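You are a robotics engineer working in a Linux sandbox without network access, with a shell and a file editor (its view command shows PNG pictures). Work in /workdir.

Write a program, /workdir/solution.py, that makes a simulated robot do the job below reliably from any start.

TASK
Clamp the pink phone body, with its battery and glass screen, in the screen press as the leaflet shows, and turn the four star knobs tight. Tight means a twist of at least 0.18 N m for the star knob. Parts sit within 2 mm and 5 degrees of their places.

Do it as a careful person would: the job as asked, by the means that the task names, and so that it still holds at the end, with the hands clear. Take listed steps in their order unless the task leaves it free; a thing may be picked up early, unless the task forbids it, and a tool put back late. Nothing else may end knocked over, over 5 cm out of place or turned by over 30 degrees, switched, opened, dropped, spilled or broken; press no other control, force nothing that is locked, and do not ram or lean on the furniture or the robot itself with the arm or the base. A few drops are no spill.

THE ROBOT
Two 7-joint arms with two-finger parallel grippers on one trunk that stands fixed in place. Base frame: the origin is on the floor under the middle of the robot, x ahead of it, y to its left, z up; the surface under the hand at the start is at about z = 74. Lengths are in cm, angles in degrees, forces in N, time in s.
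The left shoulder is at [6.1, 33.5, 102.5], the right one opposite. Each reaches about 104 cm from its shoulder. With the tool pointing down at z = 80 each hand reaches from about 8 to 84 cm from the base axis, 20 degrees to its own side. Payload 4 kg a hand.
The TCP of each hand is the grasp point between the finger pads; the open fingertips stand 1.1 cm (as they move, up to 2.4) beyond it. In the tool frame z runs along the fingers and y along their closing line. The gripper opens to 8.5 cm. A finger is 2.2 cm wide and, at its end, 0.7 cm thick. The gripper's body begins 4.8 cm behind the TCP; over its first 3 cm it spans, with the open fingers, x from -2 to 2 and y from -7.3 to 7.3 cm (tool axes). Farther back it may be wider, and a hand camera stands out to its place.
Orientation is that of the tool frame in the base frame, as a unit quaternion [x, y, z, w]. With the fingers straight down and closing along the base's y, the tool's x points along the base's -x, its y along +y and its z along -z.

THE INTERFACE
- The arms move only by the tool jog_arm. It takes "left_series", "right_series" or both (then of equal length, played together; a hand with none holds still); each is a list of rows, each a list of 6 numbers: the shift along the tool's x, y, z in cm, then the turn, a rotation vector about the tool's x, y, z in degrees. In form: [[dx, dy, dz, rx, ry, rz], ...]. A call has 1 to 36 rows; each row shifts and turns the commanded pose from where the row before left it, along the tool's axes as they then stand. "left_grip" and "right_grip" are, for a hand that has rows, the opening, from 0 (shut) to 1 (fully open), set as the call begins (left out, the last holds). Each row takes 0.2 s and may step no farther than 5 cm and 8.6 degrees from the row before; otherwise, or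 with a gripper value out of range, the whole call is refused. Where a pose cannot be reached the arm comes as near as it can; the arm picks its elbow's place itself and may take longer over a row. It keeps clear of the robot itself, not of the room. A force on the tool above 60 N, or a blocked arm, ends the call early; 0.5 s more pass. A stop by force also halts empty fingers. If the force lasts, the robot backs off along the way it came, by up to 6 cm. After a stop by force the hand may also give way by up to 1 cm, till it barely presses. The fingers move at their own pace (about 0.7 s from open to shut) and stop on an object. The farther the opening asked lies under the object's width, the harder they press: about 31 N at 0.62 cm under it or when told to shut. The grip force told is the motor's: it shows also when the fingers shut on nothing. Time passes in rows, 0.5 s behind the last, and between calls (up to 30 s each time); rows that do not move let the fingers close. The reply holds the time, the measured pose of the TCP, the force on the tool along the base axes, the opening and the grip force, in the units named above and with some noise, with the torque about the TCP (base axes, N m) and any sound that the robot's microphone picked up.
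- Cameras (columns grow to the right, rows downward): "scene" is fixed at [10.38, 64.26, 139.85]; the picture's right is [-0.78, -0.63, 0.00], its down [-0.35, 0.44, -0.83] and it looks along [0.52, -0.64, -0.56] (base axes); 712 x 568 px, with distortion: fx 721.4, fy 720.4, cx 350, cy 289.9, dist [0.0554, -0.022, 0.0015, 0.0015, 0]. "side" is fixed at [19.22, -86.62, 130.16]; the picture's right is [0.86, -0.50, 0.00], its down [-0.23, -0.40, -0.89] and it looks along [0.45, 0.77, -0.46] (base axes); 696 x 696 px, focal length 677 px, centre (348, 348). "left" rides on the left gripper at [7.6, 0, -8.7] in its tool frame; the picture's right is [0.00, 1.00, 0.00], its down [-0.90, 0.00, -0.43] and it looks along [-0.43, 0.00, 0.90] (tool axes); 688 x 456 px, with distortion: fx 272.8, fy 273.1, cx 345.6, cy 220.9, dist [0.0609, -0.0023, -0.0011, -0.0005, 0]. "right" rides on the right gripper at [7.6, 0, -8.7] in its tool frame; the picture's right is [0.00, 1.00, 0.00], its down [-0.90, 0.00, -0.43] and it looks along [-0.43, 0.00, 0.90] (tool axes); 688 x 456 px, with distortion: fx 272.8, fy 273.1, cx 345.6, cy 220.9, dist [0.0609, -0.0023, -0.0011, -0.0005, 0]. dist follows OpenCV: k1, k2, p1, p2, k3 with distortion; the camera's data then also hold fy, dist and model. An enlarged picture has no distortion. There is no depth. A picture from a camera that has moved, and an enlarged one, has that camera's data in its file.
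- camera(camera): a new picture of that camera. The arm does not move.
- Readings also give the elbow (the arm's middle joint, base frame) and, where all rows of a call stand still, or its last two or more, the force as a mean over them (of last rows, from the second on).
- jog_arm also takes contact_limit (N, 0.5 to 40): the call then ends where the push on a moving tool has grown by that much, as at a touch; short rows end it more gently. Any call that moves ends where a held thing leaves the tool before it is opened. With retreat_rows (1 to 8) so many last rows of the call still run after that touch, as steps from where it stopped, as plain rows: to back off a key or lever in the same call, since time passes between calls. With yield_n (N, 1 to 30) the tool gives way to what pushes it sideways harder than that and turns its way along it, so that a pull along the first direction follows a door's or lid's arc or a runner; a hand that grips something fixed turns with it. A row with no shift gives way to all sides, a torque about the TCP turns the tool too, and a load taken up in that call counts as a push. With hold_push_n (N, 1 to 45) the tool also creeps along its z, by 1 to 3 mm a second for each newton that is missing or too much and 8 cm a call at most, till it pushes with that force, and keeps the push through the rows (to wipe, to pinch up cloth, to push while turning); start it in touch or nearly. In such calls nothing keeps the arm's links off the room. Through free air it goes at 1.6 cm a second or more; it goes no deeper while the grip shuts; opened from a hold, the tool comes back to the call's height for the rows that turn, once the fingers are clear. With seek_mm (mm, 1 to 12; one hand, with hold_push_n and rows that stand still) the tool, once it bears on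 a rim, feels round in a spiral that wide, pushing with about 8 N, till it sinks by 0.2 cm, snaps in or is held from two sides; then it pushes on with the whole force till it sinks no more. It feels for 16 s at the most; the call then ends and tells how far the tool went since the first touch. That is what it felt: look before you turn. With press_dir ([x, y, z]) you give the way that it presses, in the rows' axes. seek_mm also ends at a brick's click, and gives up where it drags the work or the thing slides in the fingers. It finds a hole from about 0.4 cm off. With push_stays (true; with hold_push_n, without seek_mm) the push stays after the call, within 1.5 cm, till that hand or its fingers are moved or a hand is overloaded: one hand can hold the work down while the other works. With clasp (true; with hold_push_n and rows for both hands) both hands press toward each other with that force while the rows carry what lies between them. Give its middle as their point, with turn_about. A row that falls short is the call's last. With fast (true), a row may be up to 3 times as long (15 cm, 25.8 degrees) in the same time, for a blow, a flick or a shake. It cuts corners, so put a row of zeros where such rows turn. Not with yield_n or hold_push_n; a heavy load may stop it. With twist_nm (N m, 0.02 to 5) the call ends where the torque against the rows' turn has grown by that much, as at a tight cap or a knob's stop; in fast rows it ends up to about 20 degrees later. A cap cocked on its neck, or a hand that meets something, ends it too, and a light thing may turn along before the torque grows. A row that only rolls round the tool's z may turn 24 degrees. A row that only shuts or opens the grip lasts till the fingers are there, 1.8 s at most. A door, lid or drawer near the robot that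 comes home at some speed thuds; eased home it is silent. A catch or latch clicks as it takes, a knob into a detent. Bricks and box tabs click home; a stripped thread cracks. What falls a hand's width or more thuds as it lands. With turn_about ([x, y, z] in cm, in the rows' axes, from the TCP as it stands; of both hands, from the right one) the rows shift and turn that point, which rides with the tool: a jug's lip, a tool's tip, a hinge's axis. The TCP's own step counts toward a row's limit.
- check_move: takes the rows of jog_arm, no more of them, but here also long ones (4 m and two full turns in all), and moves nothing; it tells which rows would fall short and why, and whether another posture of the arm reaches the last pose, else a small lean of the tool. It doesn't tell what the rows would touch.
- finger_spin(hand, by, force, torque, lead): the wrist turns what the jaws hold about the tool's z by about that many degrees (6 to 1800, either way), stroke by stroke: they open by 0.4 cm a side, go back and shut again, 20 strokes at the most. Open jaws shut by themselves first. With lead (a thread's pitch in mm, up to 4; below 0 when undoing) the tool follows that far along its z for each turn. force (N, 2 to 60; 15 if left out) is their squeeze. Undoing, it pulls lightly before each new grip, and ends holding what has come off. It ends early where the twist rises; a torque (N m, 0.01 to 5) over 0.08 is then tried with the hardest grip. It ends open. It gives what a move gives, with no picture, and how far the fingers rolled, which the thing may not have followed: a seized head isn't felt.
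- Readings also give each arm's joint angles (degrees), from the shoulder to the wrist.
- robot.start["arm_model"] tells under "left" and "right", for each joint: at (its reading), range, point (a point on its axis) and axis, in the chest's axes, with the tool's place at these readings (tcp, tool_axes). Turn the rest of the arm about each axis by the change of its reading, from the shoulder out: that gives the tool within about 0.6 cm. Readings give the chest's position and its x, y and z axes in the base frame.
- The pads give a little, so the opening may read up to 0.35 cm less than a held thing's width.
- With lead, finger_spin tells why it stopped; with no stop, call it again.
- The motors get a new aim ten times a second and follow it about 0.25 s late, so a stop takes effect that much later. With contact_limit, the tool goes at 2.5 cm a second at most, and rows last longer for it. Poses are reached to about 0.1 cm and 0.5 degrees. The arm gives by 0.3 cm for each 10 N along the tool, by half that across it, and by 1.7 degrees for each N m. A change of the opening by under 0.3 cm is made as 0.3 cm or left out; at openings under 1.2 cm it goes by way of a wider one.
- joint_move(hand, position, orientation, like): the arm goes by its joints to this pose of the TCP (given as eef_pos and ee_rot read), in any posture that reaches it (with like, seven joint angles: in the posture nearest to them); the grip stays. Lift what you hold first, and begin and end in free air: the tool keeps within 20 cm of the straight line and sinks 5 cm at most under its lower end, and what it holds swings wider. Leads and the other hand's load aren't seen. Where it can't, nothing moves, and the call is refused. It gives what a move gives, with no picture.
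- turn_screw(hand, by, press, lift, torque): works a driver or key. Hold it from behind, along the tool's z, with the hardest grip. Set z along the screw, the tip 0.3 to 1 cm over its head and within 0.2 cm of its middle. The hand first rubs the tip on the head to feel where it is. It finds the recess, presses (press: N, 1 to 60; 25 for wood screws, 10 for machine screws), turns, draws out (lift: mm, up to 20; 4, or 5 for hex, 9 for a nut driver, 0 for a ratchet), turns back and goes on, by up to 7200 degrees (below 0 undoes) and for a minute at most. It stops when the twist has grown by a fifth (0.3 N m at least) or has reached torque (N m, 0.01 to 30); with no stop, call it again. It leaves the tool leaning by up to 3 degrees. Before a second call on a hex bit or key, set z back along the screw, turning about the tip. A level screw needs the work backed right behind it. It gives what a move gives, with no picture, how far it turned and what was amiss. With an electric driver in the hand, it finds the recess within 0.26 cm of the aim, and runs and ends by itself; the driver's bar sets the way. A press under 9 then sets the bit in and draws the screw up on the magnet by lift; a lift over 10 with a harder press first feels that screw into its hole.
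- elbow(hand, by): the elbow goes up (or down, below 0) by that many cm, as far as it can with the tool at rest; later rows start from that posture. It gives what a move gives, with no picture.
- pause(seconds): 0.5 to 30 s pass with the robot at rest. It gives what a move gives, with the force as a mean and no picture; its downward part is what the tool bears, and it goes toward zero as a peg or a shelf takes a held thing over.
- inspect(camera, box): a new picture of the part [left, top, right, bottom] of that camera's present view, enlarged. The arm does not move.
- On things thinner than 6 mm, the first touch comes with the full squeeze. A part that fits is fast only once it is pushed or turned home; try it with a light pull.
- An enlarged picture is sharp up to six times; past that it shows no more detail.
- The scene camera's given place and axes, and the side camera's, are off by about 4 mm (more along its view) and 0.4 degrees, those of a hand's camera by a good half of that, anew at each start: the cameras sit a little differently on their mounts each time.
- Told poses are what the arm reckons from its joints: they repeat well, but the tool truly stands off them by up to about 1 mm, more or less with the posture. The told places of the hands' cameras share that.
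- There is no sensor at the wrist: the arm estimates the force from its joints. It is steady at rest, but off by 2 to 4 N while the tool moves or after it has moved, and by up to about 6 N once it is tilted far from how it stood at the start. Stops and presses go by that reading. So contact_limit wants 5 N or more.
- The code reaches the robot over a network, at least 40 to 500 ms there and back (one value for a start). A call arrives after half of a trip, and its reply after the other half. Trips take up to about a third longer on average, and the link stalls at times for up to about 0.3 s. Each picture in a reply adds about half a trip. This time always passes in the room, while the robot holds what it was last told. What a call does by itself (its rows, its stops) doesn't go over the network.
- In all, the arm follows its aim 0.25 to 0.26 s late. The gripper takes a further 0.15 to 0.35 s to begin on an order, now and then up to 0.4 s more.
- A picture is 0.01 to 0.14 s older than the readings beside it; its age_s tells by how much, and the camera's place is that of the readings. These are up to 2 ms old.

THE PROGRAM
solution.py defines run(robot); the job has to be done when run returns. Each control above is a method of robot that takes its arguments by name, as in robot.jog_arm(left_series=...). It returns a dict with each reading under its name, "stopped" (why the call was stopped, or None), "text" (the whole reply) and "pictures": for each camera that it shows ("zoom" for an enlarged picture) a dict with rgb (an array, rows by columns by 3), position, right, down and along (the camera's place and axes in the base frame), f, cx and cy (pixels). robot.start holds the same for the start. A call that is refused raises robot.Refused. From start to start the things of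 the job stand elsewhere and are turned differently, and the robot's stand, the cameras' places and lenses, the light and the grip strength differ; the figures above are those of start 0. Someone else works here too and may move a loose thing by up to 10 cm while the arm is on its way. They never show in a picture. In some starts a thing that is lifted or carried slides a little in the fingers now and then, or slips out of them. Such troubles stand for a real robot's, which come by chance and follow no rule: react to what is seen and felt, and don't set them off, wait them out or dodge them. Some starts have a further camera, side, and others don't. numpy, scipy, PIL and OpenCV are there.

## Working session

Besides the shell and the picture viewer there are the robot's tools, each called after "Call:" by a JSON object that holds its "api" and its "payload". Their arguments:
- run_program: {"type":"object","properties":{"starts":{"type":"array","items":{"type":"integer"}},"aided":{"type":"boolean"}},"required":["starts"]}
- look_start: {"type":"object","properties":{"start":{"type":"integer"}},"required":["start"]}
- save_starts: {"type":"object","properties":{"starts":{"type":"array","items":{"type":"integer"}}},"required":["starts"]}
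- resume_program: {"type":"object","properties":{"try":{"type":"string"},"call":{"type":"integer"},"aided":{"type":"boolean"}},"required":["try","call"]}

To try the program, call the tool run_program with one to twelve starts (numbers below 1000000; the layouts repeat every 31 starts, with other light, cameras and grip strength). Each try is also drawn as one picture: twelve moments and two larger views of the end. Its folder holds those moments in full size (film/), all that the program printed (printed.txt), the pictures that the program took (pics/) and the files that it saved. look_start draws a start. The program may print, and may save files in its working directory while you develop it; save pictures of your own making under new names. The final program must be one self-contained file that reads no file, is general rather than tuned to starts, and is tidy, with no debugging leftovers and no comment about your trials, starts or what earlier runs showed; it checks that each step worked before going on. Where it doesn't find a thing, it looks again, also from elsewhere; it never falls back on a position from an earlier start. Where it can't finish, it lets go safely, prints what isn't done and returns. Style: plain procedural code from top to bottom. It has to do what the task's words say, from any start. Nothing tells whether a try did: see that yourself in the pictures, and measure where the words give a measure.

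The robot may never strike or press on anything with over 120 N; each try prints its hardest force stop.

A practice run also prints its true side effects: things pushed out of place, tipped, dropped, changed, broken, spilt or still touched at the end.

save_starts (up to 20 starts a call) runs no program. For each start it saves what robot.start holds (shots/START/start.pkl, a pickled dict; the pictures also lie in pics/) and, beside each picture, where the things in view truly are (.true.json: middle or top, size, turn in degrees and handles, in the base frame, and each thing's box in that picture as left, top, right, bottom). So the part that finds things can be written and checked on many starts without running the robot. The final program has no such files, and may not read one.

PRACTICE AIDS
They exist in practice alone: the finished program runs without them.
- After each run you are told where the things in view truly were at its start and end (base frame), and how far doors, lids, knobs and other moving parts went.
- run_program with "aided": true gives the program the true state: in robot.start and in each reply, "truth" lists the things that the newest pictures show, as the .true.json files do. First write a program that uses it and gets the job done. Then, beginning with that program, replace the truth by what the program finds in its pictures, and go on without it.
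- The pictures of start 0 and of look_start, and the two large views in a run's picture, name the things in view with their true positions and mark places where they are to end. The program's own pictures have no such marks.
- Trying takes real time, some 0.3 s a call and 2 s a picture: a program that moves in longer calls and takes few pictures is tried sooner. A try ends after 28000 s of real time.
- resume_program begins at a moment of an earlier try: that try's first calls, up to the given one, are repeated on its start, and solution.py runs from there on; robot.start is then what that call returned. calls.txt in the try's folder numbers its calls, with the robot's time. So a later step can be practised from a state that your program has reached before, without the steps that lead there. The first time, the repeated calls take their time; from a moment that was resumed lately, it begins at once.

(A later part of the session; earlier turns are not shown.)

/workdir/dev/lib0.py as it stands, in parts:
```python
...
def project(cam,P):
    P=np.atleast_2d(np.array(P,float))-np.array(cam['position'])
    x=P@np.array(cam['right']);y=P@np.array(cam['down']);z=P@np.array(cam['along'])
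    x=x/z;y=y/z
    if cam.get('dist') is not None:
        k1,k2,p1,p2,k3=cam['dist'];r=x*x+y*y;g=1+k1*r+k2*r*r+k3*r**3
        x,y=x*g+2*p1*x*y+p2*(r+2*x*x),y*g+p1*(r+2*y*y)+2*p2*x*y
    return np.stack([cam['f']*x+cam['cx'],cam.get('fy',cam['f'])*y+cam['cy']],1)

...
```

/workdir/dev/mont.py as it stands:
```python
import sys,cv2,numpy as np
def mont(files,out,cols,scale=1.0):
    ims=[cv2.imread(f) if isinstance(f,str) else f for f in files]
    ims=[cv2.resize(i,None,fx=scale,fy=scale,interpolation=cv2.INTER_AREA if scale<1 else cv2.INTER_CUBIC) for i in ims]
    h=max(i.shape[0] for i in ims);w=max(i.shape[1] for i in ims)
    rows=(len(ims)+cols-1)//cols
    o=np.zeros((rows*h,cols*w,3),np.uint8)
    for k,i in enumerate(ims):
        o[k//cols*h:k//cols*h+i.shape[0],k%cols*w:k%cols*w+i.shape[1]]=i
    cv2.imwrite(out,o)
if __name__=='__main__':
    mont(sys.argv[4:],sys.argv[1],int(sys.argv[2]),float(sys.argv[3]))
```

```bash
cd /workdir; mkdir -p src; cat > src/a_geom.py <<'E'
"""Assemble the phone in the screen press and tighten its four star knobs.

Lengths are in cm and angles in degrees. A pose is a 4 x 4 matrix. A part's
own frame has its origin in the middle of its foot, with z upward.
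"""
import cv2
import numpy as np
from scipy.optimize import least_squares
from scipy.spatial.transform import Rotation


class GiveUp(Exception):
    """The job cannot be carried on."""


# ---------------------------------------------------------------- poses

def shift(x=0.0, y=0.0, z=0.0):
    pose = np.eye(4)
    pose[:3, 3] = x, y, z
    return pose


def turn(x=0.0, y=0.0, z=0.0):
    pose = np.eye(4)
    pose[:3, :3] = cv2.Rodrigues(np.radians(np.array([x, y, z], float)))[0]
    return pose


def nudge(six):
    return shift(*six[:3]) @ turn(*six[3:6])


def inv(pose):
    return np.linalg.inv(pose)


def gap(a, b):
    """Shift and rotation vector that lead from pose a to pose b, in a's axes."""
    step = inv(a) @ b
    return np.r_[step[:3, 3], Rotation.from_matrix(step[:3, :3]).as_rotvec(degrees=True)]


def apply(pose, points):
    return np.asarray(points, float) @ pose[:3, :3].T + pose[:3, 3]


def norm(v):
    return np.linalg.norm(v, axis=-1)


def unit(v):
    return v / np.maximum(norm(v), 1e-9)[..., None]


def wrap(angle, period=360.0):
    return (angle + period / 2) % period - period / 2


def bearing(v):
    return float(np.degrees(np.arctan2(v[1], v[0])))


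def yaw_of(pose):
    return bearing(pose[:, 0])


def tilt_of(pose):
    return float(np.degrees(np.arccos(np.clip(pose[2, 2], -1, 1))))


def apart(a, b):
    return float(norm(a[:2, 3] - b[:2, 3]))


def level(pose, z):
    return shift(pose[0, 3], pose[1, 3], z) @ turn(z=yaw_of(pose))


E
cat > src/b_shapes.py <<'E'
# ---------------------------------------------------------------- shapes
# A shape holds points along its edges, for matching with pictures, and
# triangles, for telling which of those points are hidden. An edge's hue is the
# way in which the colour changes from its outside to its inside (zero: any).

ANY, DARK, LIGHT = (0, 0, 0), (-1, -1, -1), (1, 1, 1)
ORANGE, RED, PINK = (1, 0, -1), (2, -1, -1), (1, -1, 0)
GREEN, BLUE = (-1, 2, -1), (-1, 0, 1)


def ring(outline, z):
    return np.c_[outline, np.full(len(outline), float(z))]


def oblong(hx, hy, radius=0.0, x=0.0, y=0.0):
    points = []
    for k, (sx, sy) in enumerate(((1, 1), (-1, 1), (-1, -1), (1, -1))):
        for a in np.radians(90 * k + np.linspace(0, 90, 5 if radius > 0.3 else 3 if radius else 1)):
            points.append([x + sx * (hx - radius) + radius * np.cos(a),
                           y + sy * (hy - radius) + radius * np.sin(a)])
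    return np.array(points)


def circle(radius, x=0.0, y=0.0, count=16, lobe=0.0):
    a = np.linspace(0, 2 * np.pi, count, endpoint=False)
    r = radius + lobe * np.cos(6 * a)
    return np.c_[x + r * np.cos(a), y + r * np.sin(a)]


def edges(starts, ends, face1, face2, hue, marked, outward=None, spacing=0.25):
    lengths = norm(ends - starts)
    counts = np.ceil(lengths / spacing).astype(int)
    i = np.repeat(np.arange(len(starts)), counts)
    along = np.concatenate([(np.arange(n) + 0.5) / max(n, 1) for n in counts])[:, None]
    outward = unit(face1 + face2) if outward is None else outward
    return {"point": starts[i] + along * (ends - starts)[i], "tangent": unit(ends - starts)[i],
            "face1": face1[i], "face2": face2[i], "outward": outward[i],
            "length": lengths[i] / counts[i], "marked": np.full(len(i), marked),
            "hue": np.tile(unit(np.array(hue, float)), (len(i), 1)),
            "triangle": np.zeros((0, 3, 3))}


def join(*shapes):
    return {key: np.concatenate([s[key] for s in shapes]) for key in shapes[0]}


def moved(shape, pose):
    out = dict(shape, point=apply(pose, shape["point"]), triangle=apply(pose, shape["triangle"]))
    for key in ("tangent", "face1", "face2", "outward"):
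        out[key] = shape[key] @ pose[:3, :3].T
    return out


def subset(shape, keep):
    return {key: value if key == "triangle" else value[keep] for key, value in shape.items()}


def solid(levels, hue, creased=False, spacing=0.25):
    """A body through (outline, z) levels; creased: its top rim shows from all sides."""
    rings = [ring(outline, z) for outline, z in levels]
    after = [np.roll(r, -1, 0) for r in rings]
    up = np.tile([0.0, 0.0, 1.0], (len(rings[0]), 1))
    sides = [unit(np.cross(after[k] - rings[k], rings[k + 1] - rings[k]))
             for k in range(len(rings) - 1)]
    faces = [-up] + sides + [up]
    pieces, triangles = [], []
    for k, r in enumerate(rings):
        top = k == len(rings) - 1
        pieces.append(edges(r, after[k], faces[k], faces[k + 1], hue, creased and top, None, spacing))
        if not top:
            pieces.append(edges(r, rings[k + 1], sides[k], np.roll(sides[k], 1, 0), hue, False,
                                None, spacing))
            triangles += [np.stack([r, after[k], after[k + 1]], 1),
                          np.stack([r, after[k + 1], rings[k + 1]], 1)]
    for r, way in ((rings[0], -1), (rings[-1], 1)):
        triangles.append(np.stack([np.tile(r[0], (len(r) - 2, 1)), r[1:-1], r[2:]][::way], 1))
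    return dict(join(*pieces), triangle=np.concatenate(triangles))


def patch(outline, z, hue, spacing=0.25):
    """The border of a hole or a print on a face that looks upward."""
    r = ring(outline, z)
    after = np.roll(r, -1, 0)
    up = np.tile([0.0, 0.0, 1.0], (len(r), 1))
    return edges(r, after, up, up, hue, True, unit(np.cross(after - r, up)), spacing)


def block(x0, x1, y0, y1, z0, z1):
    outline = oblong((x1 - x0) / 2, abs(y1 - y0) / 2, 0, (x0 + x1) / 2, (y0 + y1) / 2)
    return solid([(outline, z0), (outline, z1)], ANY, spacing=0.8)


def ell(inset):
    a, b = 1.3 - inset, 0.3 + inset
    return np.array([[a, a], [-a, a], [-a, b], [b, b], [b, -a], [a, -a]])


E
cat > src/d_vision.py <<'E'
# ---------------------------------------------------------------- pictures

def make_shot(picture, correction=None):
    """A picture with its camera's pose and its colour gradients."""
    told = np.eye(4)
    axes = np.array([picture["right"], picture["down"], picture["along"]], float).T
    told[:3, :3] = Rotation.from_matrix(axes).as_matrix()
    told[:3, 3] = picture["position"]
    rgb = cv2.GaussianBlur(np.asarray(picture["rgb"], np.float32), (0, 0), 1.0)
    rgb *= 130.0 / max(float(np.percentile(rgb[::4, ::4].max(2), 70)), 40.0)
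    dist = picture.get("dist")
    return {"told": told, "pose": told if correction is None else told @ correction, "rgb": rgb,
            "gx": cv2.Sobel(rgb, cv2.CV_32F, 1, 0) / 8, "gy": cv2.Sobel(rgb, cv2.CV_32F, 0, 1) / 8,
            "f": np.array([picture["f"], picture.get("fy") or picture["f"]], float),
            "centre": np.array([picture["cx"], picture["cy"]], float) - 0.5,
            "dist": None if dist is None else np.array(dist, float),
            "size": np.array(rgb.shape[1::-1]), "cover": np.zeros((0, 3, 3))}


def project(shot, points):
    """Pixels and depths of points; what lies behind the camera falls outside the picture."""
    local = apply(inv(shot["pose"]), points)
    depth = local[..., 2]
    xy = local[..., :2] / np.maximum(depth, 0.05)[..., None]
    if shot["dist"] is not None:
        k1, k2, p1, p2, k3 = shot["dist"]
        x, y = np.clip(xy[..., 0], -2, 2), np.clip(xy[..., 1], -2, 2)
        r = np.minimum(x * x + y * y, 3.0)
        xy = xy * (1 + k1 * r + k2 * r * r + k3 * r ** 3)[..., None] + np.stack(
            [2 * p1 * x * y + p2 * (r + 2 * x * x), p1 * (r + 2 * y * y) + 2 * p2 * x * y], -1)
    return xy * shot["f"] + shot["centre"], depth


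def sample(image, pixels):
    pixels = np.asarray(pixels, np.float32)
    return cv2.remap(image, pixels[..., 0], pixels[..., 1], cv2.INTER_LINEAR)


def in_view(shot, points, margin=4):
    pixels, depth = project(shot, points)
    return (depth > 1) & (pixels > margin).all(-1) & (pixels < shot["size"] - 1 - margin).all(-1)


def hidden(eye, points, triangles):
    """Which points lie behind any of the triangles, seen from the eye."""
    a, b, c = (triangles[:, k] - eye for k in range(3))
    normal = np.cross(b - a, c - a)
    offset = (normal * a).sum(1)
    front = offset < -1e-9
    a, b, c, normal, offset = a[front], b[front], c[front], normal[front], offset[front]
    rays = points - eye
    rays = rays - 0.15 * unit(rays)
    behind = rays @ normal.T < offset
    for p, q in ((a, b), (b, c), (c, a)):
        behind &= rays @ np.cross(p, q).T <= 0
    return behind.any(1)


def visible(shot, shape, pose, cover=None):
    """The edge points of a shape that the shot should show."""
    eye = apply(inv(pose), shot["pose"][:3, 3])
    toward = unit(eye - shape["point"])
    s1, s2 = (toward * shape["face1"]).sum(1), (toward * shape["face2"]).sum(1)
    keep = (s1 * s2 < 0) | (shape["marked"] & (s1 > 0.1) & (s2 > 0.1))
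    seen = subset(shape, keep & in_view(shot, apply(pose, shape["point"])))
    others = shot["cover"] if cover is None else np.concatenate([shot["cover"], cover])
    triangles = np.concatenate([shape["triangle"], apply(inv(pose), others)])
    return subset(seen, ~hidden(eye, seen["point"] + 0.05 * seen["outward"], triangles))


def outline_in(shot, seen, pose):
    """Pixels, outward normals and pixels per cm of the edge points."""
    pixels, depth = project(shot, apply(pose, seen["point"]))
    along = unit(project(shot, apply(pose, seen["point"] + 0.01 * seen["tangent"]))[0] - pixels)
    out = project(shot, apply(pose, seen["point"] + 0.01 * seen["outward"]))[0] - pixels
    normals = np.c_[along[:, 1], -along[:, 0]]
    normals *= np.where((normals * out).sum(1) < 0, -1.0, 1.0)[:, None]
    return pixels, normals, shot["f"][0] / np.maximum(depth, 1.0)


def edge_strength(shot, pixels, normals, hues):
    """How much each of the pixels (points by trials) looks like that point's edge."""
    gx, gy = sample(shot["gx"], pixels), sample(shot["gy"], pixels)
    nx, ny = (normals[:, k, None, None].astype(np.float32) for k in (0, 1))
    across = -(gx * nx + gy * ny)
    size = norm(across)
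    match = (across * hues[:, None].astype(np.float32)).sum(2)
    size = np.where(hues.any(1)[:, None], np.clip(2.5 * match, 0.12 * size, size), size)
    return np.maximum(size - norm(gx * ny - gy * nx), 0)


def find_edges(shot, seen, pose, reach):
    """For each edge point, the likeliest edge within reach of it in the picture."""
    pixels, normals, scale = outline_in(shot, seen, pose)
    span = max(reach * float(np.median(scale)), 2.0)
    steps = np.arange(-np.ceil(span) - 1, np.ceil(span) + 1.1)
    strength = edge_strength(shot, pixels[:, None] + steps[:, None] * normals[:, None], normals,
                             seen["hue"])
    before, middle, after = strength[:, :-2], strength[:, 1:-1], strength[:, 2:]
    peaks = (middle >= before) & (middle > after) & (middle > 1.5)
    best = (peaks * np.sqrt(middle) * np.exp(-(steps[1:-1] / span) ** 2)).argmax(1)
    at = np.arange(len(best)), best
    bend = np.minimum(before[at] - 2 * middle[at] + after[at], -1e-6)
    offset = steps[best + 1] + np.clip(0.5 * (before[at] - after[at]) / bend, -0.5, 0.5)
    return {"shot": shot, "point": seen["point"], "normal": normals, "scale": scale,
            "found": pixels + offset[:, None] * normals, "length": seen["length"],
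            "trust": peaks[at] * np.minimum(middle[at] / 3.0, 1.0)}


def misfit(match, pose):
    """Distances in cm, across the line of sight, from the edge points to their edges."""
    pixels = project(match["shot"], apply(pose, match["point"]))[0]
    return ((pixels - match["found"]) * match["normal"]).sum(1) / match["scale"]


def agreement(match, pose, reach):
    reach = np.maximum(reach, 1.5 / match["scale"])
    return match["trust"] * np.maximum(1 - (misfit(match, pose) / reach) ** 2, 0) ** 2


def refine(shots, shape, pose, freedom, reach=0.25, cover=None, anchor=None):
    """Fit a shape's edges to the shots. freedom: how far each of the six ways may stray.

    Gives the pose, the share of the visible edges that were found, and their length.
    """
    anchor = pose if anchor is None else anchor
    stiffness = np.diag(1 / np.maximum(np.array(freedom, float), 1e-4) ** 2)
    matches = []
    for stage, span in enumerate(np.geomspace(reach, 0.06, 5)):
        if stage in (0, 2):
            views = [(shot, visible(shot, shape, pose, cover)) for shot in shots]
        matches = [find_edges(shot, seen, pose, span) for shot, seen in views if len(seen["point"]) > 3]
        if not matches:
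            return {"pose": pose, "share": 0.0, "length": 0.0, "matches": []}
        for _ in range(3):
            weight = np.concatenate([agreement(m, pose, 1.2 * span) * m["length"] for m in matches])
            errors = np.array([np.concatenate([misfit(m, pose @ nudge(step)) for m in matches])
                               for step in np.vstack([np.zeros(6), 0.01 * np.eye(6)])])
            slopes = (errors[1:] - errors[0]) / 0.01
            weighted = slopes * weight / 0.02 ** 2
            pose = pose @ nudge(np.linalg.solve(weighted @ slopes.T + stiffness,
                                                stiffness @ gap(pose, anchor) - weighted @ errors[0]))
    length = sum(m["length"].sum() for m in matches)
    found = sum((agreement(m, pose, 0.09) * m["length"]).sum() for m in matches)
    return {"pose": pose, "share": found / length, "length": length, "matches": matches}


def slide(shot, shape, pose, offsets, cover=None):
    """The best of the given shifts (base axes) of a pose, and how well it matches."""
    seen = visible(shot, shape, pose, cover)
    if len(seen["point"]) < 8:
        return 0.0, pose
    run_length = np.cumsum(seen["length"])
    seen = subset(seen, np.searchsorted(run_length, np.linspace(0, run_length[-1], 72)[1:-1]))
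    normals = outline_in(shot, seen, pose)[1]
    pixels = project(shot, apply(pose, seen["point"])[:, None] + offsets)[0]
    strength = edge_strength(shot, pixels, normals, seen["hue"])
    scores = (strength / (strength + 4.0)).mean(0)
    return float(scores.max()), shift(*offsets[scores.argmax()]) @ pose


def coarser(shot, point, step):
    """The shot with its edges widened to suit a search in steps of that size."""
    blur = 0.6 * step * shot["f"][0] / norm(point - shot["pose"][:3, 3])
    if blur < 1:
        return shot
    gain = float(np.hypot(blur, 1.4) / 1.4)
    return dict(shot, **{k: cv2.GaussianBlur(shot[k], (0, 0), blur) * gain for k in ("gx", "gy")})


def grid(reach, step):
    line = np.arange(-round(reach / step), round(reach / step) + 1) * step
    return np.array([[x, y, 0.0] for x in line for y in line])


def search(shot, shape, pose, reach, turns, freedom, cover=None, step=0.15):
    """Fit a shape that stands within reach of the pose, turned by about one of the turns."""
    rough, offsets = coarser(shot, pose[:3, 3], step), grid(reach, step)
    trials = sorted((slide(rough, shape, pose @ turn(z=a), offsets, cover) for a in turns),
                    key=lambda trial: -trial[0])
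    fits = [refine([shot], shape, start, freedom, 0.25, cover) for _, start in trials[:2]]
    return max(fits, key=lambda fit: fit["share"])


E
cat > src/c_parts.py <<'E'
# ---------------------------------------------------------------- the parts

PLATE_TOP, MAT_TOP, STUD_TOP = 1.2, 1.4, 5.7
CORNERS = ((1, 1), (-1, 1), (-1, -1), (1, -1))
STUDS = [(3.6 * sx, 4.8 * sy) for sx, sy in CORNERS]
GUIDE_AT = (5.94, 2.64)
GUIDE_HOLES = ((-0.7, 0.8), (0.8, -0.7))
PINS = [(sx * (GUIDE_AT[0] + x), sy * (GUIDE_AT[1] + y)) for sx, sy in CORNERS for x, y in GUIDE_HOLES]

SHAPES = {
    "press": join(
        solid([(oblong(9.5, 6.2), 0), (oblong(9.5, 6.2), PLATE_TOP - 0.03)], ANY),
        solid([(oblong(6.1, 2.8), PLATE_TOP), (oblong(6.1, 2.8), MAT_TOP)], RED),
        *[solid([(circle(0.3, x, y, 12), PLATE_TOP), (circle(0.3, x, y, 12), STUD_TOP - 0.2),
                 (circle(0.2, x, y, 12), STUD_TOP)], ANY) for x, y in STUDS]),
    "guide": join(
        solid([(ell(0.015), 0.015), (ell(0.015), 2.385)], ORANGE, spacing=0.15),
        *[patch(circle(0.26, x, y), 2.4, DARK) for x, y in GUIDE_HOLES]),
    "body": join(
        solid([(oblong(6.1, 2.8, 0.6), 0), (oblong(6.2, 2.9, 0.7), 0.1),
               (oblong(6.2, 2.9, 0.7), 0.7)], PINK),
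        patch(oblong(1.5, 2.4, 0, 4.2), 0.7, GREEN), patch(oblong(0.45, 2.2, 0, -5.4), 0.7, GREEN)),
    "battery": join(
        solid([(oblong(3.5, 2.0, 0.1), 0.02), (oblong(3.5, 2.0, 0.1), 0.38)], DARK),
        patch(oblong(3.42, 0.49, 0, 0, 1.44), 0.4, LIGHT),
        patch(oblong(1.55, 0.43, 0, -1.55, -1.18), 0.4, LIGHT)),
    "glass": join(
        solid([(oblong(6.2, 2.9, 0.7), 0), (oblong(6.2, 2.9, 0.7), 0.25)], ANY),
        *[patch(oblong(0.08, 1.08, 0, x), 0.3, LIGHT) for x in (-5.55, 5.55)]),
    "foam": solid([(oblong(6.15, 2.85, 0.7), 0), (oblong(6.15, 2.85, 0.7), 0.6)], GREEN),
    "plate": solid([(oblong(6.2, 2.9, 0.7), 0.03), (oblong(6.2, 2.9, 0.7), 0.97)], BLUE),
    "bar": join(
        solid([(oblong(6.0, 0.9, 0.2), 0), (oblong(6.0, 0.9, 0.2), 1.0)], ANY, creased=True),
        *[patch(circle(0.38, x), 1.0, DARK) for x in (-4.8, 4.8)]),
    "knob": join(
        solid([(circle(1.3, count=48, lobe=0.1), 0.7), (circle(1.3, count=48, lobe=0.1), 1.8),
               (circle(1.17, count=48, lobe=0.09), 2.0)], DARK),
        solid([(circle(0.7), 0), (circle(0.7), 0.7)], ANY)),
}


E
cat > dev/core.py <<'E'
import glob,pickle,sys,time,json,os
sys.path.insert(0,'/workdir/dev')
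from mont import mont
for _f in sorted(glob.glob('/workdir/src/[a-y]_*.py')): exec(compile(open(_f).read(),_f,'exec'))
np.set_printoptions(precision=3,suppress=True,linewidth=200)
def draw(fit,k=0,img=None,shot=None):
    if not fit['matches']: return np.clip(shot['rgb'][:,:,::-1]*1.2,0,255).astype(np.uint8).copy() if img is None else img
    m=fit['matches'][k]
    if img is None: img=np.clip(m['shot']['rgb'][:,:,::-1]*1.2,0,255).astype(np.uint8).copy()
    px=project(m['shot'],apply(fit['pose'],m['point']))[0];a=agreement(m,fit['pose'],.09)
    for p,w in zip(px,a): cv2.circle(img,(int(p[0]*16),int(p[1]*16)),16,(0,255,0) if w>.5 else (0,0,255),-1,cv2.LINE_AA,4)
    return img
def tool_of(r,h):
    T=np.eye(4);T[:3,:3]=Rotation.from_quat(r[h+'_ee_rot']).as_matrix();T[:3,3]=r[h+'_eef_pos'];return T
E
cat > dev/cal1.py <<'E'
from core import *
ims=[]
for s in (0,2,10):
    B,AM,OUT=pickle.load(open(f'runs/005_start{s}/cal.pkl','rb'))
    P0=shift(*B,74)@turn(z=-90)
    for h in('left','right'):
        fits=[]
        for n,hh,pic,r in OUT:
            if n!='base' or hh!=h: continue
            sh=make_shot(pic);w=4.25
            sh['cover']=apply(tool_of(r,h),np.concatenate([block(-1.3,1.3,k*4.1,k*5.4,-4,1.3)['triangle'] for k in(1,-1)]+[block(-1.6,1.6,k*4.1,k*7.4,-6,-2.4)['triangle'] for k in(1,-1)]))
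            t=time.time()
            f=search(sh,SHAPES['press'],P0,.8,[0],[1,1,1,1,1,1]);fits.append(f)
            if len(fits) in(2,) : ims.append(draw(f))
        ms=[f['matches'][0] for f in fits];W=[np.sqrt(agreement(m,f['pose'],.07)*m['length'])/.02 for m,f in zip(ms,fits)]
        def res(x):
            out=[x[:6]/[.25,.25,.25,.25,.25,.25]]
            for i,(m,w) in enumerate(zip(ms,W)):
                m['shot']['pose']=m['shot']['told']@nudge(x[:6]);e=x[12+6*i:18+6*i]
                out+= [misfit(m,P0@nudge(x[6:12])@nudge(e))*w,e/[.04,.04,.04,.06,.06,.06]]
            return np.concatenate(out)
        r=least_squares(res,np.zeros(12+6*len(ms)))
        print(s,h,'cam',r.x[:6],'base',r.x[6:12],'share',np.array([f['share'] for f in fits]))
        print('  rms',np.array([np.sqrt(np.sum((misfit(m,P0@nudge(r.x[6:12])@nudge(r.x[12+6*i:18+6*i]))*w)**2)/np.sum(w*w)) for i,(m,w) in enumerate(zip(ms,W))]))
        print(r.x[12:].reshape(-1,6).T)
mont(ims,'view/a.png',3)
E
python dev/cal1.py
```

```text
0 left cam [-0.018  0.203 -0.319 -0.071 -0.004  0.059] base [ 0.052 -0.009  0.15  -0.143 -0.034 -0.093] share [0.83  0.845 0.811 0.732 0.869 0.878 0.797 0.811 0.763 0.827]
  rms [0.016 0.016 0.017 0.015 0.015 0.016 0.016 0.015 0.016 0.016]
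[[ 0.007  0.014  0.005 -0.021 -0.007  0.026 -0.033 -0.002  0.007  0.005]
 [ 0.038  0.03  -0.016 -0.001  0.002 -0.003 -0.014  0.011 -0.022 -0.026]
 [-0.041 -0.004  0.003 -0.013  0.011  0.004  0.024  0.014 -0.004  0.006]
 [-0.046 -0.01  -0.076 -0.027  0.051 -0.048  0.018  0.069  0.012  0.057]
 [ 0.002 -0.035  0.013  0.004  0.047  0.001 -0.017 -0.039  0.052 -0.028]
 [-0.019 -0.058  0.053  0.044  0.002 -0.01  -0.046 -0.032  0.04   0.025]]
0 right cam [-0.15  -0.031 -0.234 -0.146  0.09  -0.131] base [ 0.076  0.049  0.086 -0.092 -0.138  0.149] share [0.831 0.848 0.809 0.802 0.864 0.862 0.827 0.833 0.782 0.829]
  rms [0.015 0.015 0.017 0.017 0.014 0.014 0.014 0.015 0.016 0.015]
[[-0.001  0.021 -0.02  -0.01  -0.006  0.002  0.005 -0.014 -0.004  0.028]
 [ 0.05   0.035 -0.031 -0.032 -0.031 -0.031 -0.016  0.014  0.016  0.027]
 [-0.006 -0.019 -0.009 -0.008 -0.002 -0.003 -0.004  0.023  0.005  0.024]
 [-0.064 -0.026 -0.013 -0.015  0.019  0.021 -0.002  0.059 -0.009  0.029]
 [ 0.027 -0.01  -0.027 -0.03   0.001  0.008 -0.053  0.003  0.067  0.013]
 [-0.005 -0.011 -0.009 -0.012  0.009  0.012 -0.009 -0.038  0.048  0.016]]
2 left cam [ 0.217  0.021 -0.207  0.27  -0.013  0.129] base [-0.032  0.044  0.188 -0.011 -0.045 -0.122] share [0.807 0.842 0.725 0.843 0.885 0.853 0.752 0.795 0.814 0.784]
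  rms [0.019 0.017 0.02  0.016 0.015 0.018 0.017 0.018 0.015 0.021]
[[ 0.022  0.018  0.009 -0.026  0.013 -0.006 -0.013 -0.005 -0.012  0.   ]
 [-0.006  0.004  0.005 -0.025  0.001  0.022  0.006  0.018 -0.015 -0.011]
 [ 0.084  0.025 -0.038 -0.012 -0.014 -0.027  0.02  -0.016 -0.005 -0.017]
 [ 0.094 -0.06   0.014  0.025 -0.038 -0.094 -0.022  0.09   0.015 -0.025]
 [-0.074 -0.01   0.21  -0.091 -0.022 -0.003  0.085  0.004 -0.06  -0.04 ]
 [ 0.038 -0.054 -0.072 -0.005  0.001  0.04  -0.02   0.029  0.037  0.006]]
2 right cam [-0.056  0.023 -0.136 -0.192  0.23   0.079] base [-0.013  0.016  0.03  -0.02  -0.185 -0.005] share [0.803 0.79  0.754 0.754 0.89  0.89  0.763 0.775 0.751 0.765]
  rms [0.02  0.016 0.017 0.017 0.016 0.016 0.018 0.017 0.015 0.018]
[[ 0.018 -0.01   0.004  0.003  0.004  0.005  0.011 -0.01  -0.016 -0.007]
 [ 0.018 -0.001 -0.001  0.002 -0.005 -0.005  0.019 -0.    -0.006 -0.021]
 [ 0.048  0.045  0.007  0.007  0.002  0.002 -0.034 -0.055 -0.019 -0.003]
 [ 0.018  0.124  0.003  0.054 -0.076 -0.076 -0.044  0.02   0.033 -0.057]
 [-0.049  0.064 -0.007  0.007 -0.012 -0.015 -0.023 -0.077  0.114 -0.003]
 [ 0.041  0.002 -0.017 -0.041  0.021  0.018 -0.042 -0.049  0.021  0.046]]
10 left cam [ 0.063 -0.198 -0.223 -0.14  -0.146  0.11 ] base [-0.119  0.124  0.156 -0.158  0.01  -0.032] share [0.823 0.864 0.777 0.765 0.864 0.876 0.795 0.805 0.818 0.9  ]
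  rms [0.018 0.016 0.018 0.018 0.016 0.016 0.015 0.014 0.014 0.012]
[[ 0.008  0.02  -0.008 -0.01  -0.006  0.004  0.001 -0.005 -0.001 -0.004]
 [ 0.02   0.005 -0.017 -0.024 -0.002  0.011 -0.005  0.006 -0.005  0.011]
 [ 0.029  0.012  0.005  0.005  0.023 -0.009 -0.03  -0.013 -0.023  0.002]
 [-0.04   0.005 -0.008 -0.011  0.032 -0.013  0.035  0.045 -0.008 -0.038]
 [-0.036  0.001 -0.009  0.011  0.005 -0.011  0.018  0.019 -0.018  0.021]
 [-0.017 -0.08   0.017  0.023 -0.038  0.014  0.008  0.008  0.031  0.035]]
10 right cam [ 0.036 -0.246 -0.642  0.092  0.349 -0.283] base [ 0.011 -0.015  0.045 -0.333 -0.263  0.301] share [0.81  0.826 0.782 0.779 0.905 0.905 0.625 0.846 0.828 0.84 ]
  rms [0.018 0.018 0.019 0.019 0.015 0.015 0.026 0.017 0.015 0.018]
[[-0.021 -0.009  0.001  0.006 -0.    -0.009  0.023 -0.008  0.01   0.008]
 [-0.004  0.018  0.006  0.     0.011  0.002 -0.037  0.022  0.006 -0.024]
 [-0.018  0.009 -0.027  0.005  0.016  0.012  0.104 -0.042 -0.04  -0.02 ]
 [-0.089 -0.004 -0.058 -0.061 -0.003  0.006  0.027  0.096  0.103 -0.017]
 [ 0.057 -0.011  0.013  0.006 -0.008 -0.016 -0.373  0.232  0.075  0.025]
 [ 0.028 -0.06   0.032 -0.008 -0.034 -0.031 -0.035  0.066  0.027  0.016]]
```

View /workdir/view/a.png

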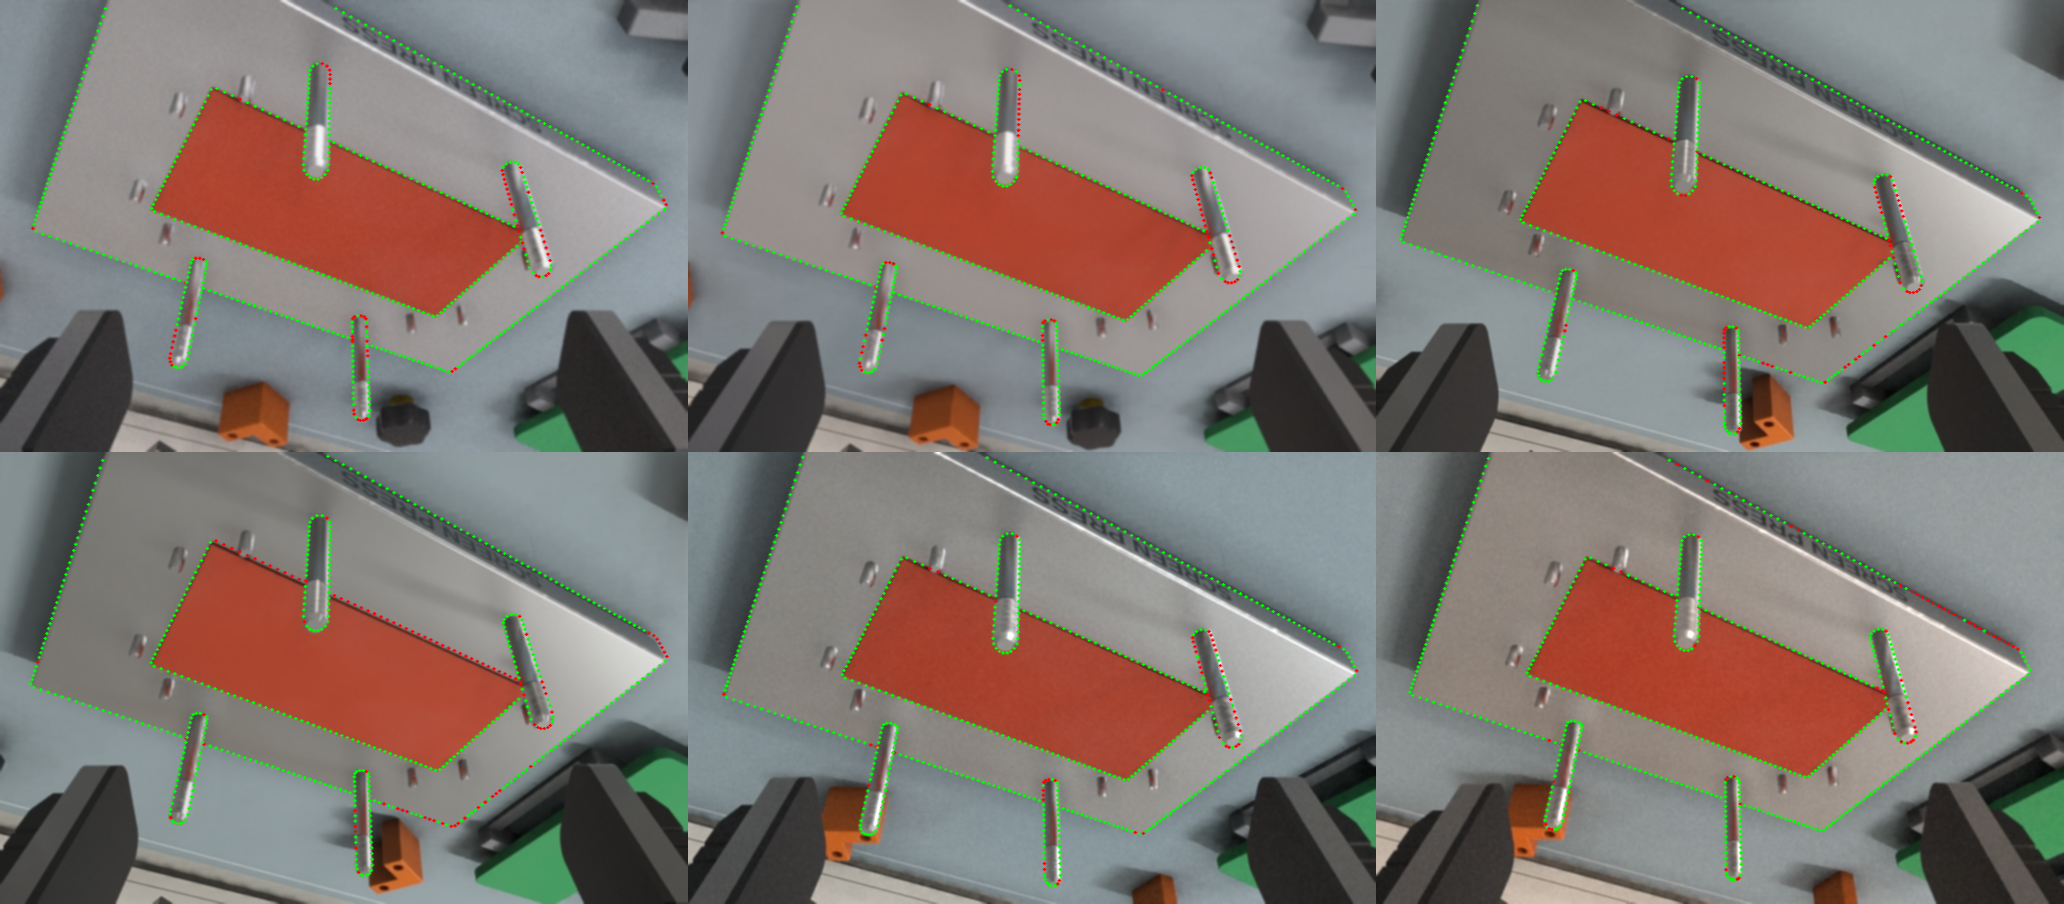

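```bash
cd /workdir; cat > dev/dims.py <<'E'
from core import *
def dims(make,p,obs,freedom,iters=4,reach=.15):
    names=list(p);x=np.array([p[k] for k in names],float)
    for it in range(iters):
        S=make(**dict(zip(names,x)));S['id']=np.arange(len(S['point']))
        D=[]
        for k in range(len(x)):
            for e in (1e-5,-1e-5):
                y=x.copy();y[k]+=e;Q=make(**dict(zip(names,y)))['point']
                if len(Q)==len(S['point']):break
            D.append((Q-S['point'])/e)
        from scipy.spatial import cKDTree
        tree=cKDTree(S['point'])
        H=np.eye(len(x))/.1**2;g=np.zeros(len(x));fits=[]
        for o in obs:
            f=refine([o[0]],S,o[1],freedom,reach,anchor=o[2] if len(o)>2 else None);o[1]=f['pose'];fits.append(f)
            if not f['matches']:continue
            m=f['matches'][0];idx=tree.query(m['point'])[1]
            w=agreement(m,f['pose'],.14 if it<2 else .08)*m['length']/.02**2;r=misfit(m,f['pose'])
            A=np.array([(misfit(m,f['pose']@nudge(e))-r)/.01 for e in .01*np.eye(6)])
            Bm=np.array([(misfit(dict(m,point=m['point']+.01*d[idx]),f['pose'])-r)/.01 for d in D])
            K=np.linalg.inv((A*w)@A.T+np.diag(1/np.array(freedom,float)**2));C=(Bm*w)@A.T
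            H+=(Bm*w)@Bm.T-C@K@C.T;g+=(Bm*w)@r
        x-=np.linalg.solve(H,g)
        print({k:round(float(v),3) for k,v in zip(names,x)},np.mean([f['share'] for f in fits]))
    return fits
if __name__=='__main__':
    def make(pt,pb,mx,my,mt,sx,sy,sr,st,ax,ay,bx,by,pr,ptop):
        return join(solid([(oblong(9.5,6.2),pb),(oblong(9.5,6.2),pt)],ANY),
        solid([(oblong(mx,my),1.2),(oblong(mx,my),mt)],ANY),
        *[solid([(circle(sr,a*sx,b*sy,12),1.2),(circle(sr,a*sx,b*sy,12),st-.2),(circle(sr-.1,a*sx,b*sy,12),st)],ANY) for a,b in CORNERS],
        *[solid([(circle(pr,a*x,b*y,12),1.2),(circle(pr,a*x,b*y,12),ptop-.08),(circle(pr-.08,a*x,b*y,12),ptop)],ANY) for a,b in CORNERS for x,y in((ax,ay),(bx,by))])
    obs=[];ims=[]
    for s in (0,2,10):
        B,AM,OUT=pickle.load(open(f'runs/005_start{s}/cal.pkl','rb'))
        for n,h,pic,r in OUT:
            if n!='base':
                if s==0 and h=='left': ims.append(pic['rgb'][:,:,::-1].copy());print(r['left_gripper_width'])
                continue
            sh=make_shot(pic)
            sh['cover']=apply(tool_of(r,h),np.concatenate([block(-1.3,1.3,k*4.1,k*5.4,-4,1.3)['triangle'] for k in(1,-1)]+[block(-1.6,1.6,k*4.1,k*7.4,-6,-2.4)['triangle'] for k in(1,-1)]))
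            obs.append([sh,search(sh,SHAPES['press'],shift(*B,74)@turn(z=-90),.8,[0],[1]*6)['pose']])
    mont(ims[:6],'view/a.png',3)
    dims(make,dict(pt=1.17,pb=0.01,mx=6.13,my=2.83,mt=1.4,sx=3.6,sy=4.8,sr=.3,st=5.71,ax=6.74,ay=2.0,bx=5.24,by=3.5,pr=.2,ptop=2.1),obs,[2]*6,5)
E
python dev/dims.py
```

```text
8.51
5.85
4.03
2.51
1.71
0.0
8.47
{'pt': 1.168, 'pb': 0.039, 'mx': 6.109, 'my': 2.795, 'mt': 1.426, 'sx': 3.61, 'sy': 4.806, 'sr': 0.292, 'st': 5.765, 'ax': 6.759, 'ay': 1.973, 'bx': 5.256, 'by': 3.476, 'pr': 0.199, 'ptop': 2.108} 0.7486771512638957
{'pt': 1.109, 'pb': 0.042, 'mx': 6.106, 'my': 2.797, 'mt': 1.369, 'sx': 3.609, 'sy': 4.804, 'sr': 0.293, 'st': 5.734, 'ax': 6.762, 'ay': 1.958, 'bx': 5.258, 'by': 3.461, 'pr': 0.205, 'ptop': 2.087} 0.8083810888011336
{'pt': 1.097, 'pb': 0.06, 'mx': 6.108, 'my': 2.799, 'mt': 1.354, 'sx': 3.609, 'sy': 4.806, 'sr': 0.295, 'st': 5.721, 'ax': 6.765, 'ay': 1.954, 'bx': 5.258, 'by': 3.457, 'pr': 0.209, 'ptop': 2.096} 0.8216560487615996
{'pt': 1.092, 'pb': 0.088, 'mx': 6.108, 'my': 2.799, 'mt': 1.35, 'sx': 3.609, 'sy': 4.806, 'sr': 0.296, 'st': 5.718, 'ax': 6.765, 'ay': 1.953, 'bx': 5.258, 'by': 3.455, 'pr': 0.211, 'ptop': 2.105} 0.8240211727638129
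{'pt': 1.089, 'pb': 0.097, 'mx': 6.108, 'my': 2.799, 'mt': 1.348, 'sx': 3.609, 'sy': 4.806, 'sr': 0.296, 'st': 5.717, 'ax': 6.765, 'ay': 1.952, 'bx': 5.258, 'by': 3.455, 'pr': 0.212, 'ptop': 2.112} 0.8248136082617784
```

View /workdir/view/a.png

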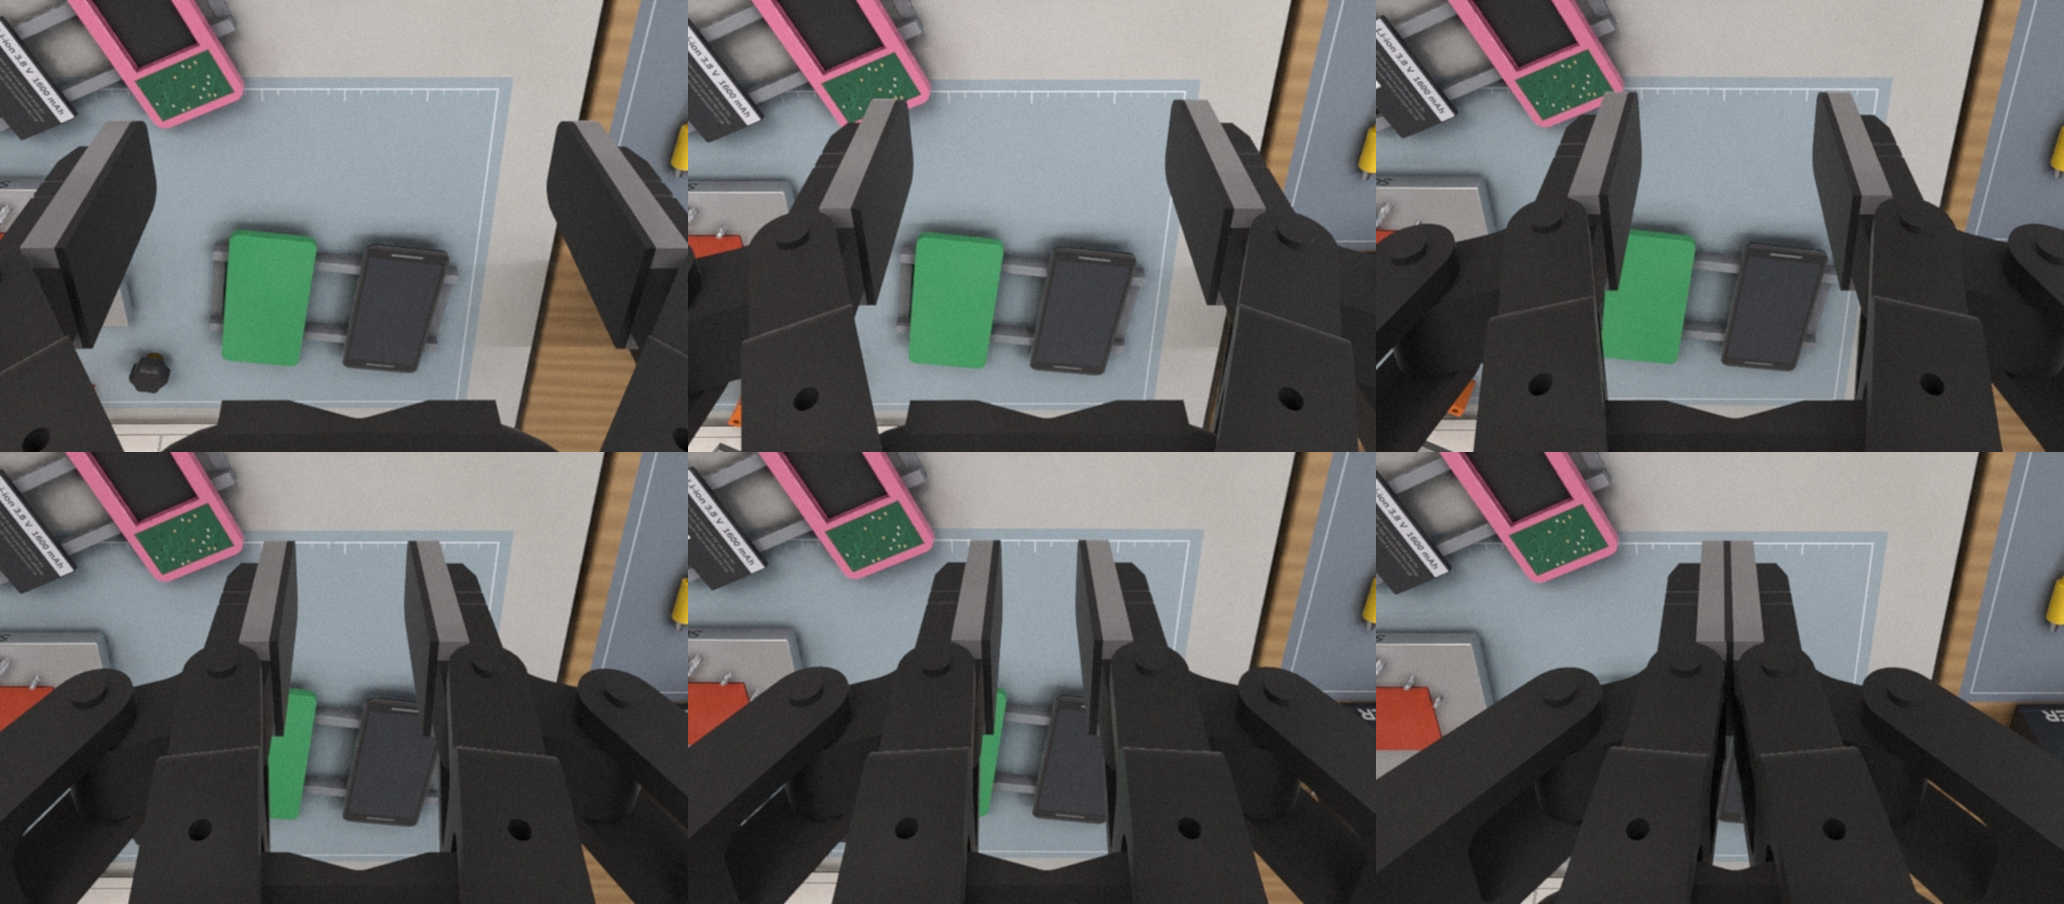

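```bash
cd /workdir; python - <<'E'
import re
s=open('src/c_parts.py').read()
s=s.replace("1.2, 1.4, 5.7","1.2, 1.35, 5.7").replace("(5.94, 2.64)","(5.95, 2.65)")
s=s.replace("solid([(oblong(9.5, 6.2), 0), (oblong(9.5, 6.2), PLATE_TOP - 0.03)], ANY),","solid([(oblong(9.4, 6.1), 0), (oblong(9.5, 6.2), 0.1), (oblong(9.5, 6.2), 1.1),\n               (oblong(9.4, 6.1), PLATE_TOP)], ANY),")
s=s.replace("MAT_TOP)], RED)","MAT_TOP)], RED)")
open('src/c_parts.py','w').write(s)
s=open('src/b_shapes.py').read()
s=s.replace("(1, 0, -1), (2, -1, -1), (1, -1, 0)","(1, 0, -2), (1, -1, -1), (1, -1.5, 0)").replace("(-1, 2, -1), (-1, 0, 1)","(-1, 1, -1), (-2, 0, 1)")
open('src/b_shapes.py','w').write(s)
E
cat > dev/cal2.py <<'E'
from dims import *
def make(x,yi,yo,tip):
    S=join(*[solid([(oblong(x,(yo-yi)/2,0,0,k*(yo+yi)/2),-2.6),(oblong(x,(yo-yi)/2,0,0,k*(yo+yi)/2),tip)],DARK,spacing=.1) for k in(1,-1)])
    P=S['point']
    return subset(S,(P[:,2]>-2.2)&((np.abs(P[:,1])<4.6)|(P[:,2]>.4)))
obs=[];M=[];res_=[]
for s in (0,2,10):
    B,AM,OUT=pickle.load(open(f'runs/005_start{s}/cal.pkl','rb'))
    P0=shift(*B,74)@turn(z=-90)
    for h in('left','right'):
        fits=[];fing=[]
        for n,hh,pic,r in OUT:
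            if hh!=h: continue
            sh=make_shot(pic)
            M.append(inv(tool_of(r,h))@sh['told'])
            if n!='base':
                if r[h+'_gripper_width']>8: fing.append((sh,tool_of(r,h)))
                continue
            sh['cover']=apply(tool_of(r,h),np.concatenate([block(-1.3,1.3,k*4.1,k*5.4,-4,1.3)['triangle'] for k in(1,-1)]+[block(-1.6,1.6,k*4.1,k*7.4,-6,-2.4)['triangle'] for k in(1,-1)]))
            f=search(sh,SHAPES['press'],P0,.8,[0],[1,1,1,1,1,1])
            f=refine([sh],SHAPES['press'],f['pose'],[1]*6,.3);fits.append(f)
        ms=[f['matches'][0] for f in fits];W=[np.sqrt(agreement(m,f['pose'],.07)*m['length'])/.02 for m,f in zip(ms,fits)]
        def res(x):
            out=[x[:6]/[.25,.25,.25,.25,.25,.25]]
            for i,(m,w) in enumerate(zip(ms,W)):
                m['shot']['pose']=m['shot']['told']@nudge(x[:6]);e=x[12+6*i:18+6*i]
                out+= [misfit(m,P0@nudge(x[6:12])@nudge(e))*w,e/[.03,.03,.03,.05,.05,.05]]
            return np.concatenate(out)
        r=least_squares(res,np.zeros(12+6*len(ms)))
        print(s,h,'cam',r.x[:6],'base',r.x[6:12],'sd',r.x[12:].reshape(-1,6).std(0),min(f['share'] for f in fits))
        for sh,T in fing:
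            sh['pose']=sh['told']@nudge(r.x[:6]);obs.append([sh,T,T])
M=np.array(M);print(M.mean(0),M.std(0))
fits=dims(make,dict(x=1.11,yi=4.26,yo=5.02,tip=1.11),obs,[.04,.04,.04,.05,.05,.05],4,.25)
for f,o in zip(fits,obs): print(gap(o[2],f['pose']),f['share'])
E
python dev/cal2.py
```

```text
0 left cam [-0.017  0.24  -0.269  0.038 -0.008  0.109] base [ 0.052 -0.015  0.17  -0.106 -0.051 -0.139] sd [0.014 0.012 0.013 0.034 0.022 0.024] 0.751825807914196
0 right cam [-0.14  -0.031 -0.129 -0.034  0.068 -0.03 ] base [ 0.073  0.046  0.039 -0.068 -0.151  0.062] sd [0.014 0.021 0.009 0.017 0.021 0.016] 0.7968374539389788
2 left cam [ 0.228  0.055 -0.169  0.384 -0.041  0.145] base [-0.033  0.047  0.204  0.041 -0.038 -0.138] sd [0.013 0.018 0.025 0.046 0.051 0.028] 0.7590305926004938
2 right cam [-0.048  0.098 -0.207 -0.106  0.2    0.009] base [-0.005  0.009  0.161 -0.075 -0.201  0.052] sd [0.012 0.016 0.022 0.042 0.04  0.035] 0.762757794833896
10 left cam [ 0.063 -0.158 -0.191 -0.033 -0.152  0.181] base [-0.116  0.118  0.189 -0.067  0.031 -0.084] sd [0.012 0.011 0.02  0.023 0.013 0.028] 0.8003662231412689
10 right cam [ 0.125 -0.297 -0.627 -0.068  0.122  0.143] base [ 0.008 -0.017  0.094 -0.168  0.004 -0.164] sd [0.004 0.016 0.018 0.028 0.017 0.029] 0.7850439303953786
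[[ 0.001 -0.903 -0.43   7.537]
 [ 1.     0.001  0.    -0.068]
 [ 0.    -0.43   0.903 -8.684]
 [ 0.     0.     0.     1.   ]] [[0.001 0.    0.001 0.031]
 [0.    0.001 0.001 0.056]
 [0.001 0.001 0.    0.025]
 [0.    0.    0.    0.   ]]
{'x': 1.1, 'yi': 4.287, 'yo': 5.071, 'tip': 1.158} 0.7158601361058606
{'x': 1.1, 'yi': 4.287, 'yo': 5.072, 'tip': 1.164} 0.7065978347492892
{'x': 1.098, 'yi': 4.282, 'yo': 5.069, 'tip': 1.162} 0.7086620043545321
{'x': 1.098, 'yi': 4.282, 'yo': 5.069, 'tip': 1.162} 0.7062541242422061
[-0.005  0.014 -0.042 -0.003  0.001  0.002] 0.7002951536590277
[-0.013  0.015  0.019 -0.     0.001 -0.   ] 0.7036053472001841
[ 0.006 -0.021  0.034  0.007  0.001 -0.004] 0.7201747518198233
[ 0.008 -0.031  0.032  0.009  0.    -0.005] 0.7183947425079896
[-0.009  0.011 -0.02  -0.004 -0.     0.005] 0.730248061619606
[ 0.01  -0.017 -0.038 -0.001  0.001  0.004] 0.7302811351390524
[-0.016 -0.027 -0.003  0.003 -0.001  0.001] 0.7337090200414635
[-0.003  0.004  0.027  0.005  0.001 -0.006] 0.7679757472378552
[ 0.009  0.011 -0.012  0.     0.    -0.001] 0.6124159458001562
[-0.003  0.022 -0.012  0.002  0.001 -0.003] 0.6121133841518634
[-0.005  0.015  0.022 -0.002  0.     0.002] 0.7220802458367285
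[-0.006  0.007  0.025 -0.001  0.     0.001] 0.723755955892723
```

```bash
cd /workdir; cat > dev/leaf.py <<'E'
from core import *
BASES={0:(60.5,0),1:(65.5,-5),2:(65.5,10),3:(65.5,0),4:(65.5,5),5:(60.5,10),6:(60.5,15),7:(60.5,10),8:(60.5,-5),9:(60.5,10),10:(70.5,-5),11:(65.5,5),12:(60.5,0),13:(60.5,0),14:(60.5,10),15:(60.5,10),16:(65.5,-5),17:(65.5,-5),18:(60.5,-5),19:(60.5,-5),20:(60.5,10),21:(65.5,5)}
if __name__=='__main__':
  ims=[]
  for s in range(22):
    d=pickle.load(open(f'shots/{s}/start.pkl','rb'));cams=d['pictures']
    c=cams['scene'] if cams['scene']['position'][1]<0 else cams['side']
    sh=make_shot(c);P0=shift(*BASES[s],74)@turn(z=-90)
    img=c['rgb'][:,:,::-1].copy()
    def poly(P,col): cv2.polylines(img,[np.round(project(sh,apply(P0,P))[0]).astype(np.int32)],True,col,1)
    poly([[21,19.2,0],[21,32,27.2],[-21,32,27.2],[-21,19.2,0]],(0,0,255))
    poly([[21,19.2,0],[21,38,0],[60,38,0]],(255,0,0))
    poly(ring(oblong(9.5,6.2),1.2),(0,255,0))
    poly(ring(oblong(9,5,0,53,-5.5),6.9),(0,255,255))
    u,v=project(sh,apply(P0,[20,12,8]))[0].astype(int)
    ims.append(cv2.getRectSubPix(img,(400,400),(float(u),float(v))))
  mont(ims[:20],'view/a.png',5)
E
python dev/leaf.py
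```

```text
(no output)
```

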